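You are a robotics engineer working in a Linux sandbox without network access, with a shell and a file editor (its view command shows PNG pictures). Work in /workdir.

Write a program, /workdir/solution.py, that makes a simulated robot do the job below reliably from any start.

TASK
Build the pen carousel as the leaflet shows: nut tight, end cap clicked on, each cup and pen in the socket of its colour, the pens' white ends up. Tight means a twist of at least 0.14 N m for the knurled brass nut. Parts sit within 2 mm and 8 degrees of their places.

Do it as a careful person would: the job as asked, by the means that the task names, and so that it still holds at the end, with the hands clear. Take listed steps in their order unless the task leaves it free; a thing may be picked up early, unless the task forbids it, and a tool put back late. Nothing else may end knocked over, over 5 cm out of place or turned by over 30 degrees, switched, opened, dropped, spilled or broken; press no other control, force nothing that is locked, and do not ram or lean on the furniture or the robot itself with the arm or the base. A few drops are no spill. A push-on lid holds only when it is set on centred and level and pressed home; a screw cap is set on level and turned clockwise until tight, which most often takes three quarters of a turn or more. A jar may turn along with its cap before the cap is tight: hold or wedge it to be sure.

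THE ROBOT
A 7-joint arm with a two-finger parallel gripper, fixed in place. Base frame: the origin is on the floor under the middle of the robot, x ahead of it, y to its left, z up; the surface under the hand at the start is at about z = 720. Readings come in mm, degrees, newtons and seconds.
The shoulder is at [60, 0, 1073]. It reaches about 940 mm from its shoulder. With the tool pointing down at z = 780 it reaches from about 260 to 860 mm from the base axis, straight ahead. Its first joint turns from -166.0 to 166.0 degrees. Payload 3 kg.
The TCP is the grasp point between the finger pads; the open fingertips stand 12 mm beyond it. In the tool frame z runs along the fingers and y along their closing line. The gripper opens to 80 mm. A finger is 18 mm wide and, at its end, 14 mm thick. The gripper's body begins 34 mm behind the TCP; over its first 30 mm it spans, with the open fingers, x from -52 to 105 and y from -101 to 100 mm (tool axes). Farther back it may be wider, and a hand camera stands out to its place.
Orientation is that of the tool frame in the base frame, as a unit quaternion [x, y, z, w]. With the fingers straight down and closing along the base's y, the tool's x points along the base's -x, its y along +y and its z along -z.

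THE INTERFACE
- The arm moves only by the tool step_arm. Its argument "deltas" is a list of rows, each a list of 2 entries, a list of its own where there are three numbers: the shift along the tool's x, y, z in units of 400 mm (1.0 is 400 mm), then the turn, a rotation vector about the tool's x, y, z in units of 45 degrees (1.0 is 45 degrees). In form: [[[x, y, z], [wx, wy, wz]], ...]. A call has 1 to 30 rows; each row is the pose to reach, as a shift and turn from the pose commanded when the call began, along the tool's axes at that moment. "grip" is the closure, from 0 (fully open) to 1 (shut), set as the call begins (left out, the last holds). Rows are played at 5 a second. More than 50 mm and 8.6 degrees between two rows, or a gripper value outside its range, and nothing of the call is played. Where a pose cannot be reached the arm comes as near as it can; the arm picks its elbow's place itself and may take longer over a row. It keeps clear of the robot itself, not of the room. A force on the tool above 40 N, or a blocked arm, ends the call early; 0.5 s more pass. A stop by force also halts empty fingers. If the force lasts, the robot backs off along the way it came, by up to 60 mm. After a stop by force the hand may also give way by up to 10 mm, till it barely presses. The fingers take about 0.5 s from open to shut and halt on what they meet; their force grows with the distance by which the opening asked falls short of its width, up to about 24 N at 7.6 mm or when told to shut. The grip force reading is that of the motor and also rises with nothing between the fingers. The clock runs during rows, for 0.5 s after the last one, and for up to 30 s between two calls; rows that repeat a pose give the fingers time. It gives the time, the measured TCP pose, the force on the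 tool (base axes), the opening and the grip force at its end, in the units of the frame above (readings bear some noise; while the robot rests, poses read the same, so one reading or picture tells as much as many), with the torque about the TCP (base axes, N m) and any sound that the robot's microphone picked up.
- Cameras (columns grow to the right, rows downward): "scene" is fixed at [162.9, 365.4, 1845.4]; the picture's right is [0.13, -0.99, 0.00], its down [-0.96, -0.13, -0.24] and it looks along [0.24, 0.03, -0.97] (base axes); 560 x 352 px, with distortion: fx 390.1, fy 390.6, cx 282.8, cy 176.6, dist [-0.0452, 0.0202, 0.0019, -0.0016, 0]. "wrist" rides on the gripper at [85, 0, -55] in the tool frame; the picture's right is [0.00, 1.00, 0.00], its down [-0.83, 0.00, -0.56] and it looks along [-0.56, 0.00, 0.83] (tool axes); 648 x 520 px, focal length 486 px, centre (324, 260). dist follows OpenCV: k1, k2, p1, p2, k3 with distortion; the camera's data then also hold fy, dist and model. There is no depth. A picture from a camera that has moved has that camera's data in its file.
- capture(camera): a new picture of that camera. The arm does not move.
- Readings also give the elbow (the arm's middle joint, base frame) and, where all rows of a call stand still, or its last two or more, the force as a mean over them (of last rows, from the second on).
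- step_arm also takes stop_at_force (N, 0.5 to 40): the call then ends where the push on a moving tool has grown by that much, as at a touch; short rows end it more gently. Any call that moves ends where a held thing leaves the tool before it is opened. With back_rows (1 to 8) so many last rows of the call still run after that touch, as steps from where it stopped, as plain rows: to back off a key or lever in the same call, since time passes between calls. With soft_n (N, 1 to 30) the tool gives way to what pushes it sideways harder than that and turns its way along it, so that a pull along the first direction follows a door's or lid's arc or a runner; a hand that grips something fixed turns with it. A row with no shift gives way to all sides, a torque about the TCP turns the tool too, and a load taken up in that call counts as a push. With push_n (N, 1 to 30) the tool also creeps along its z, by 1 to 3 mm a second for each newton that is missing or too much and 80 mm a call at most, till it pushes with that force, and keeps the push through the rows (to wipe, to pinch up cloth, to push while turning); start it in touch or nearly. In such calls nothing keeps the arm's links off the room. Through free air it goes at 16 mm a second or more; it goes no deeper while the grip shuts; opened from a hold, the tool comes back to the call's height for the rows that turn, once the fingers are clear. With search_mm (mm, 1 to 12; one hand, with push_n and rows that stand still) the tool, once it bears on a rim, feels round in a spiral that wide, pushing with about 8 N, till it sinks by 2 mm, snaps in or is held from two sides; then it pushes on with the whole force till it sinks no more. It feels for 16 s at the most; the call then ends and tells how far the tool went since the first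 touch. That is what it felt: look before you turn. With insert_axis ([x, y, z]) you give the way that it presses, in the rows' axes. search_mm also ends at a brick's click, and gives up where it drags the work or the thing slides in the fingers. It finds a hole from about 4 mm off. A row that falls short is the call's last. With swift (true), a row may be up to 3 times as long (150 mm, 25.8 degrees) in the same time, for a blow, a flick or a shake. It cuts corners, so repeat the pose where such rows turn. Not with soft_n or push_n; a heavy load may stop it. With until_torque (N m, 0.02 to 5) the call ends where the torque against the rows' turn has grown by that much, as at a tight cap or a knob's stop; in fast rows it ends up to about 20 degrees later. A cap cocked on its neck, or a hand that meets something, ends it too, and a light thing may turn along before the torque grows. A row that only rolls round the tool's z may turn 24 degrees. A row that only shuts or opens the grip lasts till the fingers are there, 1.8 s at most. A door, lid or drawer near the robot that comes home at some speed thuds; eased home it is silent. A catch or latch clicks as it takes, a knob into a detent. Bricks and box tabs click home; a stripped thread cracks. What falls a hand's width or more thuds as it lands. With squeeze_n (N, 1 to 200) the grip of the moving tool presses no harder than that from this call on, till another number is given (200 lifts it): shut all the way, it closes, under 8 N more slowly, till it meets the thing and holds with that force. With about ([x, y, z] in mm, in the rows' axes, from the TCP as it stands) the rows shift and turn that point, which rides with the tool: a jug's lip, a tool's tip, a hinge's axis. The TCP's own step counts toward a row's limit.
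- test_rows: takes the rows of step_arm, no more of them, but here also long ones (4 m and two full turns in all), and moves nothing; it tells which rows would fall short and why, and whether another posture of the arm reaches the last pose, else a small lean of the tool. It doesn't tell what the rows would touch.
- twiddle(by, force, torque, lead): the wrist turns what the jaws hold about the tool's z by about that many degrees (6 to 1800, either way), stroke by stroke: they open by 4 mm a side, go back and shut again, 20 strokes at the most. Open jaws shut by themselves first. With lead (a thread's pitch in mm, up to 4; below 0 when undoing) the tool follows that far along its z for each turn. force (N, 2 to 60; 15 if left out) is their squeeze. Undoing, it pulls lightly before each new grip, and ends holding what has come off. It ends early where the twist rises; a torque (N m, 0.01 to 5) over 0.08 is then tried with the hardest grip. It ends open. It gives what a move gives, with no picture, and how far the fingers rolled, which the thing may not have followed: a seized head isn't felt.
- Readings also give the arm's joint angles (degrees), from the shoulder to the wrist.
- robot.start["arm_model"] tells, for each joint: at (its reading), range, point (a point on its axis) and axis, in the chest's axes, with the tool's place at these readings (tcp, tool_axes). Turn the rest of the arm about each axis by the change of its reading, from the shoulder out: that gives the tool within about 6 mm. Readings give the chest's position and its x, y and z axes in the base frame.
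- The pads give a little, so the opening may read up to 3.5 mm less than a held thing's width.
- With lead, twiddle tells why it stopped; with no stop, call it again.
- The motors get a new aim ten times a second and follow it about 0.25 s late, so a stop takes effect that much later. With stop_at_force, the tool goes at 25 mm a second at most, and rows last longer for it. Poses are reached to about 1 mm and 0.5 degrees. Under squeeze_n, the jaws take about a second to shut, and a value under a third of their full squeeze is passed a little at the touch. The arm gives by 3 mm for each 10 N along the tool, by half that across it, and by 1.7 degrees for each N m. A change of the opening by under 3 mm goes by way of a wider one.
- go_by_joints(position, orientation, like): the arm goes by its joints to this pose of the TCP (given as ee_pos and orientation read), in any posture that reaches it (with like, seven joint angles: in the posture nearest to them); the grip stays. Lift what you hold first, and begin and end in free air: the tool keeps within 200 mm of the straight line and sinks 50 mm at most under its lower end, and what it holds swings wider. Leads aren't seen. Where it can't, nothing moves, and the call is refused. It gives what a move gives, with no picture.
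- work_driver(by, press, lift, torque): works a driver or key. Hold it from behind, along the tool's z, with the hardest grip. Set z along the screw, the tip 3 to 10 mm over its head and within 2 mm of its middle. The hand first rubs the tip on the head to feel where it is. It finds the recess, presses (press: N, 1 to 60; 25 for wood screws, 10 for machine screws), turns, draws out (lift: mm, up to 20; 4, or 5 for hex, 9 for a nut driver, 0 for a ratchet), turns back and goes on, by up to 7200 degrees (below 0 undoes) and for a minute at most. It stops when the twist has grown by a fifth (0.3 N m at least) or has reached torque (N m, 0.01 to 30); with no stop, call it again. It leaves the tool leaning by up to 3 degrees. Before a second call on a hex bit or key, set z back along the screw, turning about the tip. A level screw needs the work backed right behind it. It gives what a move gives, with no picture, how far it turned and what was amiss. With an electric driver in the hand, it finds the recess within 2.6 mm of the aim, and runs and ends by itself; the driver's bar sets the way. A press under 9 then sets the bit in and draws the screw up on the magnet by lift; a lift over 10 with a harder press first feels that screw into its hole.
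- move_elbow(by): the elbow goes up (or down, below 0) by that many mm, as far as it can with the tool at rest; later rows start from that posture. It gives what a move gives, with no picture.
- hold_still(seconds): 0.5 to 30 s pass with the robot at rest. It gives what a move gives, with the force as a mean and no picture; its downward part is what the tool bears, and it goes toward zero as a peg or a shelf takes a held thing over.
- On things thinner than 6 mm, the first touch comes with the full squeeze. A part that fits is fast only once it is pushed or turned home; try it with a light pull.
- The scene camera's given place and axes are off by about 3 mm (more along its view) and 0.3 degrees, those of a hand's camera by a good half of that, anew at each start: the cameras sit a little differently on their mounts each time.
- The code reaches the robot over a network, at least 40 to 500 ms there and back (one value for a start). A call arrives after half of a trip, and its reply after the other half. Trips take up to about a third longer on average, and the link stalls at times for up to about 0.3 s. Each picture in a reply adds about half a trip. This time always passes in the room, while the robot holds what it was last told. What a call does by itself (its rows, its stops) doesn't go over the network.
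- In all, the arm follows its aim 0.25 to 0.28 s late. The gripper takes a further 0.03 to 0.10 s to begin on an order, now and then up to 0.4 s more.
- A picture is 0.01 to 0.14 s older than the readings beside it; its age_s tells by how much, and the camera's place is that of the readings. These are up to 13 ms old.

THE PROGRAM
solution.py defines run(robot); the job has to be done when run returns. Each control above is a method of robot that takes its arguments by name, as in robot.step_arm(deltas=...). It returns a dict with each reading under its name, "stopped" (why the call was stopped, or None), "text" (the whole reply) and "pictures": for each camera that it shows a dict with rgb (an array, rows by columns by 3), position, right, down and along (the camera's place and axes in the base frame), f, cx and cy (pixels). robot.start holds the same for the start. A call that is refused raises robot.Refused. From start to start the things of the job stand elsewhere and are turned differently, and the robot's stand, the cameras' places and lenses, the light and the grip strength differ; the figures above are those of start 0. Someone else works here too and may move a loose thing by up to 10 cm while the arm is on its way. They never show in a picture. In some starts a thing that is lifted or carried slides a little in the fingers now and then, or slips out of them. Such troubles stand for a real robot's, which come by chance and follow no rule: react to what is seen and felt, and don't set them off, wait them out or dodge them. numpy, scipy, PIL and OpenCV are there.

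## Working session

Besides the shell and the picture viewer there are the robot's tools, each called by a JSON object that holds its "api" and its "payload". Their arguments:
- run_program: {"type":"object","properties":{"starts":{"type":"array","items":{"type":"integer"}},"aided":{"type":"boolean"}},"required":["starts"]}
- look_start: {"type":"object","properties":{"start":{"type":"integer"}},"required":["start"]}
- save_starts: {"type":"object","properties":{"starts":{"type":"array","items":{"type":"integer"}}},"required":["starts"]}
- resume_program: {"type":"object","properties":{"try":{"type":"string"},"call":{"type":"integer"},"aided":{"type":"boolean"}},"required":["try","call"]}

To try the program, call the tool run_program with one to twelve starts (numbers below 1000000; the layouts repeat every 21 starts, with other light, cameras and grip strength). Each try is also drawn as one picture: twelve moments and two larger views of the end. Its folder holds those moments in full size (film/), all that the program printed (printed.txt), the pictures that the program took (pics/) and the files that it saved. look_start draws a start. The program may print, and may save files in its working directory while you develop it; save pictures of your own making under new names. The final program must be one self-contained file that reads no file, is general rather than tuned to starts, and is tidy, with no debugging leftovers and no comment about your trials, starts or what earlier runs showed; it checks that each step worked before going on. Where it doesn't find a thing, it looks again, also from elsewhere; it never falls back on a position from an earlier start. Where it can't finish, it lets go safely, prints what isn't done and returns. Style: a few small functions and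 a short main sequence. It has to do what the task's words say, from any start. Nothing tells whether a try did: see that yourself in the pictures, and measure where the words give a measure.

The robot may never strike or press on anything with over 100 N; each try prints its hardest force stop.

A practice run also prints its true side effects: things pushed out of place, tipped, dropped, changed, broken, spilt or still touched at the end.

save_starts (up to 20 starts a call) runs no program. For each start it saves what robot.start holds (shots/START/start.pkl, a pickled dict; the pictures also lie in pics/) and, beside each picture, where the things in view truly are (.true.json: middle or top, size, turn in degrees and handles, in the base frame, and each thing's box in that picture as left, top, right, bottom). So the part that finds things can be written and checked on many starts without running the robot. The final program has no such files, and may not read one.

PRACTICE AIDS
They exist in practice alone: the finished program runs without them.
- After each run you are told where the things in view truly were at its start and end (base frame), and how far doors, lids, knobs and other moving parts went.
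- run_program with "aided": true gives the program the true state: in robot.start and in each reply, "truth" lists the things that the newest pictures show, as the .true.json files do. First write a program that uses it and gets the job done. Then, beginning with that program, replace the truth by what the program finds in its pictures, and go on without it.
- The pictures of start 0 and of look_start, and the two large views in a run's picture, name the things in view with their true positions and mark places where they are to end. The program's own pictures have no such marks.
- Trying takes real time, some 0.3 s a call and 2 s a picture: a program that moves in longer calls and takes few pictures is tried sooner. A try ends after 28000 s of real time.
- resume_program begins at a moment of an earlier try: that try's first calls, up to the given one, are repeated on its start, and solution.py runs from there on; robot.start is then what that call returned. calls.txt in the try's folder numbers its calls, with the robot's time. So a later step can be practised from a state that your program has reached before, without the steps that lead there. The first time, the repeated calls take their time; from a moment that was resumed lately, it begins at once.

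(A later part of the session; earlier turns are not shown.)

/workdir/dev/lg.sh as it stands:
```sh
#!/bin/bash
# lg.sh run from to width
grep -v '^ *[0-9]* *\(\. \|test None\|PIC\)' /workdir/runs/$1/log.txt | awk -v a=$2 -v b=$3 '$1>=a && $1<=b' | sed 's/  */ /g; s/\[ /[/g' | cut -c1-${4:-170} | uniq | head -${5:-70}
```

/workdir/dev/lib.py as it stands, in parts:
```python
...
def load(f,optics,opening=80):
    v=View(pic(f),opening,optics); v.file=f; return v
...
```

{"api": "run_program", "payload": {"starts": [23,31,33,35,36,37,39,40]}}

```text
start 23: the program ran to its end; ended at 1248 s after 529 calls; force stops 0; side effects: none; picture: runs/022_start23/film.png
truly, at the start (base frame, mm): carousel foot middle [554.0, 336.0, 784.0], turned -44.0 degrees; sealed bearing middle [397.0, 272.0, 725.0], turned -157.0 degrees; carousel turntable middle [408.0, 491.0, 754.0], turned -33.0 degrees; wooden sleeve middle [246.0, 424.0, 743.0], turned 161.0 degrees; pen ring middle [468.0, 193.0, 728.0], turned 0.0 degrees; nylon collar middle [872.0, 128.0, 724.0], turned -163.0 degrees; red clip cup middle [624.0, 23.0, 741.0], turned 127.0 degrees; red felt pen middle [771.0, 183.0, 795.0], turned -11.0 degrees; orange clip cup middle [369.0, 703.0, 741.0], turned 128.0 degrees; orange felt pen middle [715.0, 143.0, 795.0], turned -11.0 degrees; yellow clip cup middle [171.0, 473.0, 741.0], turned -33.0 degrees; yellow felt pen middle [762.0, 134.0, 795.0], turned -11.0 degrees; green clip cup middle [643.0, 260.0, 741.0], turned 112.0 degrees; green felt pen middle [781.0, 232.0, 795.0], turned -11.0 degrees; blue clip cup middle [310.0, 330.0, 741.0], turned 159.0 degrees; blue felt pen middle [724.0, 192.0, 795.0], turned -11.0 degrees
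truly, at the end (base frame, mm): carousel turntable middle [554.0, 336.0, 778.0], turned -53.0 degrees; pen ring middle [553.0, 335.0, 804.0], turned 7.0 degrees; nylon collar middle [554.0, 336.0, 816.0], turned -163.0 degrees; red clip cup middle [498.0, 294.0, 771.0], turned 171.0 degrees; red felt pen middle [527.0, 315.0, 817.0], turned 11.0 degrees; orange clip cup middle [562.0, 266.0, 771.0], turned 135.0 degrees; orange felt pen middle [558.0, 303.0, 817.0], turned 93.0 degrees; yellow clip cup middle [618.0, 308.0, 771.0], turned 57.0 degrees; yellow felt pen middle [584.0, 322.0, 817.0], turned -20.0 degrees; green clip cup middle [610.0, 378.0, 771.0], turned -129.0 degrees; green felt pen middle [580.0, 355.0, 817.0], turned 19.0 degrees; blue clip cup middle [546.0, 406.0, 771.0], turned 30.0 degrees; blue felt pen middle [550.0, 368.0, 817.0], turned 86.0 degrees; purple clip cup middle [489.0, 364.0, 771.0], turned 167.0 degrees; purple felt pen middle [523.0, 348.0, 817.0], turned 11.0 degrees; knurled brass nut middle [554.0, 336.0, 829.0], turned 37.0 degrees
The carousel is built.
calls 529 clock 1247.4 cpu 228

start 31: the program ran to its end; ended at 1377 s after 697 calls; force stops 0; side effects: none; picture: runs/022_start31/film.png
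truly, at the start (base frame, mm): carousel foot middle [493.0, 414.0, 784.0], turned -47.0 degrees; sealed bearing middle [141.0, 499.0, 725.0], turned 177.0 degrees; carousel turntable middle [345.0, 566.0, 754.0], turned -37.0 degrees; wooden sleeve middle [339.0, 322.0, 743.0], turned 99.0 degrees; pen ring middle [452.0, 209.0, 728.0], turned 113.0 degrees; nylon collar middle [605.0, 380.0, 724.0], turned 130.0 degrees; red clip cup middle [559.0, 94.0, 741.0], turned 97.0 degrees; red felt pen middle [723.0, 272.0, 795.0], turned -38.0 degrees; orange clip cup middle [208.0, 436.0, 741.0], turned 177.0 degrees; orange felt pen middle [654.0, 262.0, 795.0], turned -38.0 degrees; yellow felt pen middle [692.0, 232.0, 795.0], turned -38.0 degrees; green clip cup middle [782.0, 158.0, 741.0], turned -128.0 degrees; green felt pen middle [753.0, 311.0, 795.0], turned -38.0 degrees; blue clip cup middle [284.0, 378.0, 741.0], turned -20.0 degrees; blue felt pen middle [685.0, 301.0, 795.0], turned -38.0 degrees; purple clip cup middle [280.0, 756.0, 741.0], turned -140.0 degrees
truly, at the end (base frame, mm): carousel turntable middle [493.0, 414.0, 778.0], turned -61.0 degrees; pen ring middle [493.0, 413.0, 804.0], turned 118.0 degrees; nylon collar middle [493.0, 414.0, 816.0], turned 122.0 degrees; red clip cup middle [432.0, 380.0, 771.0], turned 136.0 degrees; red felt pen middle [465.0, 398.0, 817.0], turned -16.0 degrees; orange clip cup middle [491.0, 344.0, 771.0], turned -155.0 degrees; orange felt pen middle [492.0, 380.0, 817.0], turned 74.0 degrees; yellow clip cup middle [553.0, 377.0, 771.0], turned 146.0 degrees; yellow felt pen middle [521.0, 396.0, 817.0], turned -62.0 degrees; green clip cup middle [554.0, 447.0, 771.0], turned 89.0 degrees;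 green felt pen middle [521.0, 429.0, 817.0], turned 14.0 degrees; blue clip cup middle [495.0, 483.0, 771.0], turned 16.0 degrees; blue felt pen middle [494.0, 446.0, 817.0], turned 44.0 degrees; purple clip cup middle [433.0, 450.0, 771.0], turned 100.0 degrees; purple felt pen middle [465.0, 431.0, 817.0], turned -18.0 degrees; knurled brass nut middle [493.0, 414.0, 829.0], turned 179.0 degrees
red cup: it won't go into its place
red cup: it slipped out of the fingers
yellow cup: it isn't where it was
The carousel is built.
calls 697 clock 1376.7 cpu 268

start 33: the program ran to its end; ended at 1530 s after 761 calls; force stops 0; side effects: none; picture: runs/022_start33/film.png
truly, at the start (base frame, mm): carousel foot middle [508.0, 383.0, 784.0], turned -42.0 degrees; sealed bearing middle [424.0, 288.0, 725.0], turned -40.0 degrees; carousel turntable middle [367.0, 549.0, 754.0], turned -30.0 degrees; wooden sleeve middle [147.0, 487.0, 743.0], turned 58.0 degrees; pen ring middle [485.0, 177.0, 728.0], turned -110.0 degrees; nylon collar middle [611.0, 437.0, 724.0], turned 159.0 degrees; red clip cup middle [674.0, 125.0, 741.0], turned -173.0 degrees; red felt pen middle [672.0, 244.0, 795.0], turned -40.0 degrees; orange clip cup middle [53.0, 555.0, 741.0], turned 135.0 degrees; orange felt pen middle [603.0, 237.0, 795.0], turned -40.0 degrees; yellow clip cup middle [170.0, 613.0, 741.0], turned -176.0 degrees; yellow felt pen middle [640.0, 206.0, 795.0], turned -40.0 degrees; green clip cup middle [723.0, 39.0, 741.0], turned -47.0 degrees; green felt pen middle [704.0, 283.0, 795.0], turned -40.0 degrees; blue clip cup middle [237.0, 404.0, 741.0], turned 78.0 degrees; blue felt pen middle [635.0, 275.0, 795.0], turned -40.0 degrees
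truly, at the end (base frame, mm): carousel turntable middle [508.0, 383.0, 778.0], turned -52.0 degrees; pen ring middle [507.0, 383.0, 804.0], turned -112.0 degrees; nylon collar middle [508.0, 383.0, 816.0], turned 168.0 degrees; red clip cup middle [452.0, 340.0, 771.0], turned -173.0 degrees; red felt pen middle [482.0, 362.0, 817.0], turned -17.0 degrees; orange clip cup middle [517.0, 313.0, 771.0], turned 92.0 degrees; orange felt pen middle [512.0, 351.0, 817.0], turned -84.0 degrees; yellow clip cup middle [572.0, 356.0, 771.0], turned -105.0 degrees; yellow felt pen middle [538.0, 370.0, 817.0], turned -54.0 degrees; green clip cup middle [563.0, 425.0, 771.0], turned 147.0 degrees; green felt pen middle [533.0, 403.0, 817.0], turned 22.0 degrees; blue clip cup middle [499.0, 452.0, 771.0], turned 122.0 degrees; blue felt pen middle [504.0, 415.0, 817.0], turned 43.0 degrees; purple clip cup middle [442.0, 409.0, 771.0], turned 53.0 degrees; purple felt pen middle [477.0, 396.0, 817.0], turned -17.0 degrees; knurled brass nut middle [508.0, 383.0, 829.0], turned 28.0 degrees
bearing: it isn't where it was
yellow cup: it slipped out of the fingers
blue cup: it slipped out of the fingers
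purple cup: it won't go into its place
The carousel is built.
calls 761 clock 1529.4 cpu 271

start 35: the program ran to its end; ended at 1055 s after 527 calls; force stops 0; side effects: none; picture: runs/022_start35/film.png
truly, at the start (base frame, mm): carousel foot middle [437.0, 480.0, 784.0], turned -47.0 degrees; sealed bearing middle [195.0, 428.0, 725.0], turned -51.0 degrees; carousel turntable middle [289.0, 634.0, 754.0], turned -35.0 degrees; wooden sleeve middle [484.0, 598.0, 743.0], turned 98.0 degrees; pen ring middle [403.0, 267.0, 728.0], turned 150.0 degrees; nylon collar middle [633.0, 486.0, 724.0], turned 88.0 degrees; red clip cup middle [598.0, 87.0, 741.0], turned 160.0 degrees; red felt pen middle [589.0, 322.0, 795.0], turned -40.0 degrees; orange clip cup middle [71.0, 713.0, 741.0], turned 110.0 degrees; orange felt pen middle [520.0, 315.0, 795.0], turned -40.0 degrees; yellow clip cup middle [202.0, 785.0, 741.0], turned -123.0 degrees; yellow felt pen middle [557.0, 284.0, 795.0], turned -40.0 degrees; green clip cup middle [662.0, 233.0, 741.0], turned -25.0 degrees; green felt pen middle [621.0, 360.0, 795.0], turned -40.0 degrees; blue clip cup middle [349.0, 367.0, 741.0], turned 88.0 degrees; blue felt pen middle [552.0, 353.0, 795.0], turned -40.0 degrees
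truly, at the end (base frame, mm): carousel turntable middle [436.0, 479.0, 778.0], turned -50.0 degrees; pen ring middle [436.0, 479.0, 804.0], turned -169.0 degrees; nylon collar middle [436.0, 479.0, 816.0], turned 106.0 degrees; red clip cup middle [383.0, 435.0, 771.0], turned -159.0 degrees; red felt pen middle [411.0, 458.0, 817.0], turned -46.0 degrees; orange clip cup middle [449.0, 410.0, 771.0], turned 124.0 degrees; orange felt pen middle [442.0, 446.0, 817.0], turned 7.0 degrees; yellow clip cup middle [502.0, 455.0, 771.0], turned -31.0 degrees; yellow felt pen middle [467.0, 468.0, 817.0], turned -68.0 degrees; green clip cup middle [491.0, 525.0, 771.0], turned 180.0 degrees; green felt pen middle [461.0, 500.0, 818.0], turned -46.0 degrees; blue clip cup middle [424.0, 548.0, 771.0], turned -54.0 degrees; blue felt pen middle [430.0, 512.0, 817.0], turned 37.0 degrees; purple clip cup middle [370.0, 504.0, 771.0], turned -41.0 degrees; purple felt pen middle [405.0, 491.0, 817.0], turned -24.0 degrees; knurled brass nut middle [437.0, 480.0, 829.0], turned 97.0 degrees
The carousel is built.
calls 527 clock 1054.5 cpu 235

start 36: the program ran to its end; ended at 5580 s after 2327 calls; force stops 0; side effects: none; picture: runs/022_start36/film.png
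truly, at the start (base frame, mm): carousel foot middle [512.0, 559.0, 784.0], turned -51.0 degrees; sealed bearing middle [184.0, 499.0, 725.0], turned 177.0 degrees; carousel turntable middle [362.0, 713.0, 754.0], turned -30.0 degrees; wooden sleeve middle [625.0, 515.0, 743.0], turned -49.0 degrees; pen ring middle [484.0, 295.0, 728.0], turned -31.0 degrees; nylon collar middle [380.0, 395.0, 724.0], turned 177.0 degrees; red clip cup middle [732.0, 235.0, 741.0], turned -11.0 degrees; red felt pen middle [631.0, 345.0, 795.0], turned -72.0 degrees; orange clip cup middle [205.0, 629.0, 741.0], turned -24.0 degrees; orange felt pen middle [568.0, 375.0, 795.0], turned -72.0 degrees; yellow clip cup middle [149.0, 749.0, 741.0], turned -138.0 degrees; yellow felt pen middle [583.0, 329.0, 795.0], turned -72.0 degrees; green clip cup middle [636.0, 168.0, 741.0], turned 117.0 degrees; green felt pen middle [678.0, 360.0, 795.0], turned -72.0 degrees; blue clip cup middle [281.0, 562.0, 741.0], turned -52.0 degrees; blue felt pen middle [616.0, 390.0, 795.0], turned -72.0 degrees
truly, at the end (base frame, mm): carousel turntable middle [512.0, 559.0, 778.0], turned -42.0 degrees; pen ring middle [511.0, 560.0, 804.0], turned -41.0 degrees; nylon collar middle [512.0, 560.0, 816.0], turned 180.0 degrees; red clip cup middle [466.0, 507.0, 771.0], turned -30.0 degrees; red felt pen middle [489.0, 535.0, 817.0], turned -55.0 degrees; orange clip cup middle [533.0, 493.0, 771.0], turned 9.0 degrees; orange felt pen middle [522.0, 528.0, 817.0], turned -121.0 degrees; yellow clip cup middle [580.0, 545.0, 771.0], turned 109.0 degrees; yellow felt pen middle [544.0, 553.0, 817.0], turned -54.0 degrees; green clip cup middle [558.0, 612.0, 771.0], turned -59.0 degrees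; green felt pen middle [533.0, 584.0, 817.0], turned -54.0 degrees; blue clip cup middle [489.0, 626.0, 771.0], turned 176.0 degrees; blue felt pen middle [501.0, 591.0, 817.0], turned -106.0 degrees; purple clip cup middle [443.0, 574.0, 771.0], turned 38.0 degrees; purple felt pen middle [480.0, 565.0, 817.0], turned -46.0 degrees; knurled brass nut middle [512.0, 559.0, 829.0], turned -72.0 degrees
sleeve: it slipped out of the fingers
cap: it doesn't click on
cap: it isn't where it was
cap: can't find the cap
cap: can't find the cap
cap: can't find the cap
cap: can't find the cap
cap: can't find the cap
cap: it isn't where it was
yellow cup: it slipped out of the fingers
yellow cup: it slipped out of the fingers
yellow cup: it won't go into its place
cap: it isn't between the fingers
cap: can't find the cap
cap: can't find the cap
cap: can't find the cap
cap: it doesn't click on
cap: no room for the hand to grip it
cap: it doesn't click on
cap: it isn't where it was
Not fitted: cap
calls 2327 clock 5580.4 cpu 3993

start 37: the program ran to its end; ended at 1194 s after 534 calls; force stops 0; side effects: none; picture: runs/022_start37/film.png
truly, at the start (base frame, mm): carousel foot middle [444.0, 450.0, 784.0], turned -46.0 degrees; sealed bearing middle [224.0, 345.0, 725.0], turned 49.0 degrees; carousel turntable middle [254.0, 633.0, 754.0], turned -22.0 degrees; wooden sleeve middle [277.0, 415.0, 743.0], turned -115.0 degrees; pen ring middle [462.0, 233.0, 728.0], turned -91.0 degrees; nylon collar middle [580.0, 506.0, 724.0], turned -57.0 degrees; red clip cup middle [698.0, 203.0, 741.0], turned 130.0 degrees; red felt pen middle [664.0, 332.0, 795.0], turned -55.0 degrees; orange clip cup middle [111.0, 516.0, 741.0], turned -86.0 degrees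; orange felt pen middle [596.0, 342.0, 795.0], turned -55.0 degrees; yellow clip cup middle [191.0, 821.0, 741.0], turned 124.0 degrees; yellow felt pen middle [623.0, 303.0, 795.0], turned -55.0 degrees; green clip cup middle [531.0, 144.0, 741.0], turned 32.0 degrees; green felt pen middle [705.0, 361.0, 795.0], turned -55.0 degrees; blue clip cup middle [-11.0, 643.0, 741.0], turned 173.0 degrees; blue felt pen middle [637.0, 371.0, 795.0], turned -55.0 degrees
truly, at the end (base frame, mm): carousel turntable middle [443.0, 449.0, 778.0], turned -47.0 degrees; pen ring middle [443.0, 449.0, 804.0], turned -48.0 degrees; nylon collar middle [444.0, 449.0, 816.0], turned -51.0 degrees; red clip cup middle [392.0, 401.0, 771.0], turned 173.0 degrees; red felt pen middle [419.0, 426.0, 817.0], turned -42.0 degrees; orange clip cup middle [458.0, 381.0, 771.0], turned -59.0 degrees; orange felt pen middle [450.0, 416.0, 817.0], turned 10.0 degrees; yellow clip cup middle [510.0, 428.0, 771.0], turned -139.0 degrees; yellow felt pen middle [474.0, 440.0, 817.0], turned -73.0 degrees; green clip cup middle [495.0, 496.0, 771.0], turned -143.0 degrees; green felt pen middle [467.0, 471.0, 817.0], turned -41.0 degrees; blue clip cup middle [428.0, 517.0, 771.0], turned -167.0 degrees; blue felt pen middle [436.0, 481.0, 817.0], turned 33.0 degrees; purple clip cup middle [376.0, 470.0, 771.0], turned -89.0 degrees; purple felt pen middle [411.0, 459.0, 817.0], turned -34.0 degrees; knurled brass nut middle [443.0, 450.0, 829.0], turned 14.0 degrees
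The carousel is built.
calls 534 clock 1194.3 cpu 231

start 39: the program ran to its end; ended at 716 s after 378 calls; force stops 0; side effects: none; picture: runs/022_start39/film.png
truly, at the start (base frame, mm): carousel foot middle [592.0, 399.0, 784.0], turned -114.0 degrees; sealed bearing middle [272.0, 419.0, 725.0], turned 166.0 degrees; carousel turntable middle [406.0, 568.0, 754.0], turned 128.0 degrees; wooden sleeve middle [485.0, 325.0, 743.0], turned -130.0 degrees; pen ring middle [529.0, 244.0, 728.0], turned -51.0 degrees; nylon collar middle [625.0, 77.0, 724.0], turned 9.0 degrees; red clip cup middle [574.0, 159.0, 741.0], turned -53.0 degrees; red felt pen middle [759.0, 229.0, 795.0], turned -15.0 degrees; orange clip cup middle [285.0, 742.0, 741.0], turned -153.0 degrees; orange felt pen middle [700.0, 193.0, 795.0], turned -15.0 degrees; yellow clip cup middle [225.0, 646.0, 741.0], turned -33.0 degrees; yellow felt pen middle [746.0, 181.0, 795.0], turned -15.0 degrees; green clip cup middle [785.0, 45.0, 741.0], turned 114.0 degrees; green felt pen middle [773.0, 277.0, 795.0], turned -15.0 degrees; blue clip cup middle [401.0, 362.0, 741.0], turned -46.0 degrees; blue felt pen middle [713.0, 242.0, 795.0], turned -15.0 degrees
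truly, at the end (base frame, mm): carousel foot middle [592.0, 399.0, 784.0], turned -114.0 degrees; carousel turntable middle [592.0, 399.0, 778.0], turned 105.0 degrees; pen ring middle [591.0, 399.0, 804.0], turned -15.0 degrees; nylon collar middle [592.0, 399.0, 816.0], turned 39.0 degrees; red clip cup middle [574.0, 159.0, 741.0], turned -53.0 degrees; red felt pen middle [759.0, 229.0, 795.0], turned -15.0 degrees; orange clip cup middle [285.0, 742.0, 741.0], turned -153.0 degrees; orange felt pen middle [700.0, 193.0, 795.0], turned -15.0 degrees; yellow clip cup middle [225.0, 646.0, 741.0], turned -33.0 degrees; yellow felt pen middle [746.0, 181.0, 795.0], turned -15.0 degrees; blue clip cup middle [401.0, 362.0, 741.0], turned -46.0 degrees; blue felt pen middle [713.0, 242.0, 795.0], turned -15.0 degrees; purple clip cup middle [210.0, 535.0, 741.0], turned -62.0 degrees; purple felt pen middle [726.0, 290.0, 795.0], turned -15.0 degrees; carousel leaflet middle [807.0, 543.0, 853.0], turned -44.0 degrees; pen block middle [736.0, 235.0, 738.0], turned -15.0 degrees
nut: no room for the hand to grip it
nut: no room for the hand to grip it
nut: no room for the hand to grip it
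nut: no room for the hand to grip it
nut: no room for the hand to grip it
nut: no room for the hand to grip it
nut: no room for the hand to grip it
nut: no room for the hand to grip it
Stopped: the nut isn't fitted
Not fitted: nut, cap, red cup, orange cup, yellow cup, green cup, blue cup, purple cup, red pen, orange pen, yellow pen, green pen, blue pen, purple pen
calls 378 clock 715.3 cpu 157

start 40: the program ran to its end; ended at 1267 s after 634 calls; force stops 0; side effects: none; picture: runs/022_start40/film.png
truly, at the start (base frame, mm): carousel foot middle [505.0, 428.0, 784.0], turned -42.0 degrees; sealed bearing middle [283.0, 275.0, 725.0], turned 168.0 degrees; carousel turntable middle [335.0, 556.0, 754.0], turned -33.0 degrees; wooden sleeve middle [632.0, 389.0, 743.0], turned 72.0 degrees; pen ring middle [474.0, 189.0, 728.0], turned -171.0 degrees; nylon collar middle [689.0, 426.0, 724.0], turned 112.0 degrees; red clip cup middle [538.0, 74.0, 741.0], turned 158.0 degrees; red felt pen middle [660.0, 253.0, 795.0], turned -50.0 degrees; orange clip cup middle [132.0, 494.0, 741.0], turned 118.0 degrees; orange felt pen middle [591.0, 258.0, 795.0], turned -50.0 degrees; yellow clip cup middle [142.0, 666.0, 741.0], turned -151.0 degrees; yellow felt pen middle [622.0, 221.0, 795.0], turned -50.0 degrees; green clip cup middle [603.0, 127.0, 741.0], turned 151.0 degrees; green felt pen middle [698.0, 286.0, 795.0], turned -50.0 degrees; blue clip cup middle [387.0, 364.0, 741.0], turned -118.0 degrees; blue felt pen middle [629.0, 290.0, 795.0], turned -50.0 degrees
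truly, at the end (base frame, mm): carousel turntable middle [505.0, 428.0, 778.0], turned -56.0 degrees; pen ring middle [505.0, 428.0, 804.0], turned -175.0 degrees; nylon collar middle [505.0, 428.0, 816.0], turned 124.0 degrees; red clip cup middle [447.0, 389.0, 771.0], turned -168.0 degrees; red felt pen middle [478.0, 409.0, 817.0], turned -53.0 degrees; orange clip cup middle [510.0, 358.0, 771.0], turned 139.0 degrees; orange felt pen middle [508.0, 396.0, 817.0], turned -1.0 degrees; yellow clip cup middle [568.0, 398.0, 771.0], turned -71.0 degrees; yellow felt pen middle [535.0, 414.0, 817.0], turned -76.0 degrees; green clip cup middle [564.0, 467.0, 771.0], turned -25.0 degrees; green felt pen middle [532.0, 446.0, 817.0], turned -53.0 degrees; blue clip cup middle [501.0, 498.0, 771.0], turned -69.0 degrees; blue felt pen middle [503.0, 461.0, 817.0], turned 29.0 degrees; purple clip cup middle [442.0, 459.0, 771.0], turned 91.0 degrees; purple felt pen middle [476.0, 442.0, 817.0], turned -31.0 degrees; knurled brass nut middle [505.0, 428.0, 829.0], turned -171.0 degrees
bearing: it isn't where it was
bearing: it slipped out of the fingers
The carousel is built.
calls 634 clock 1266.4 cpu 265
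```

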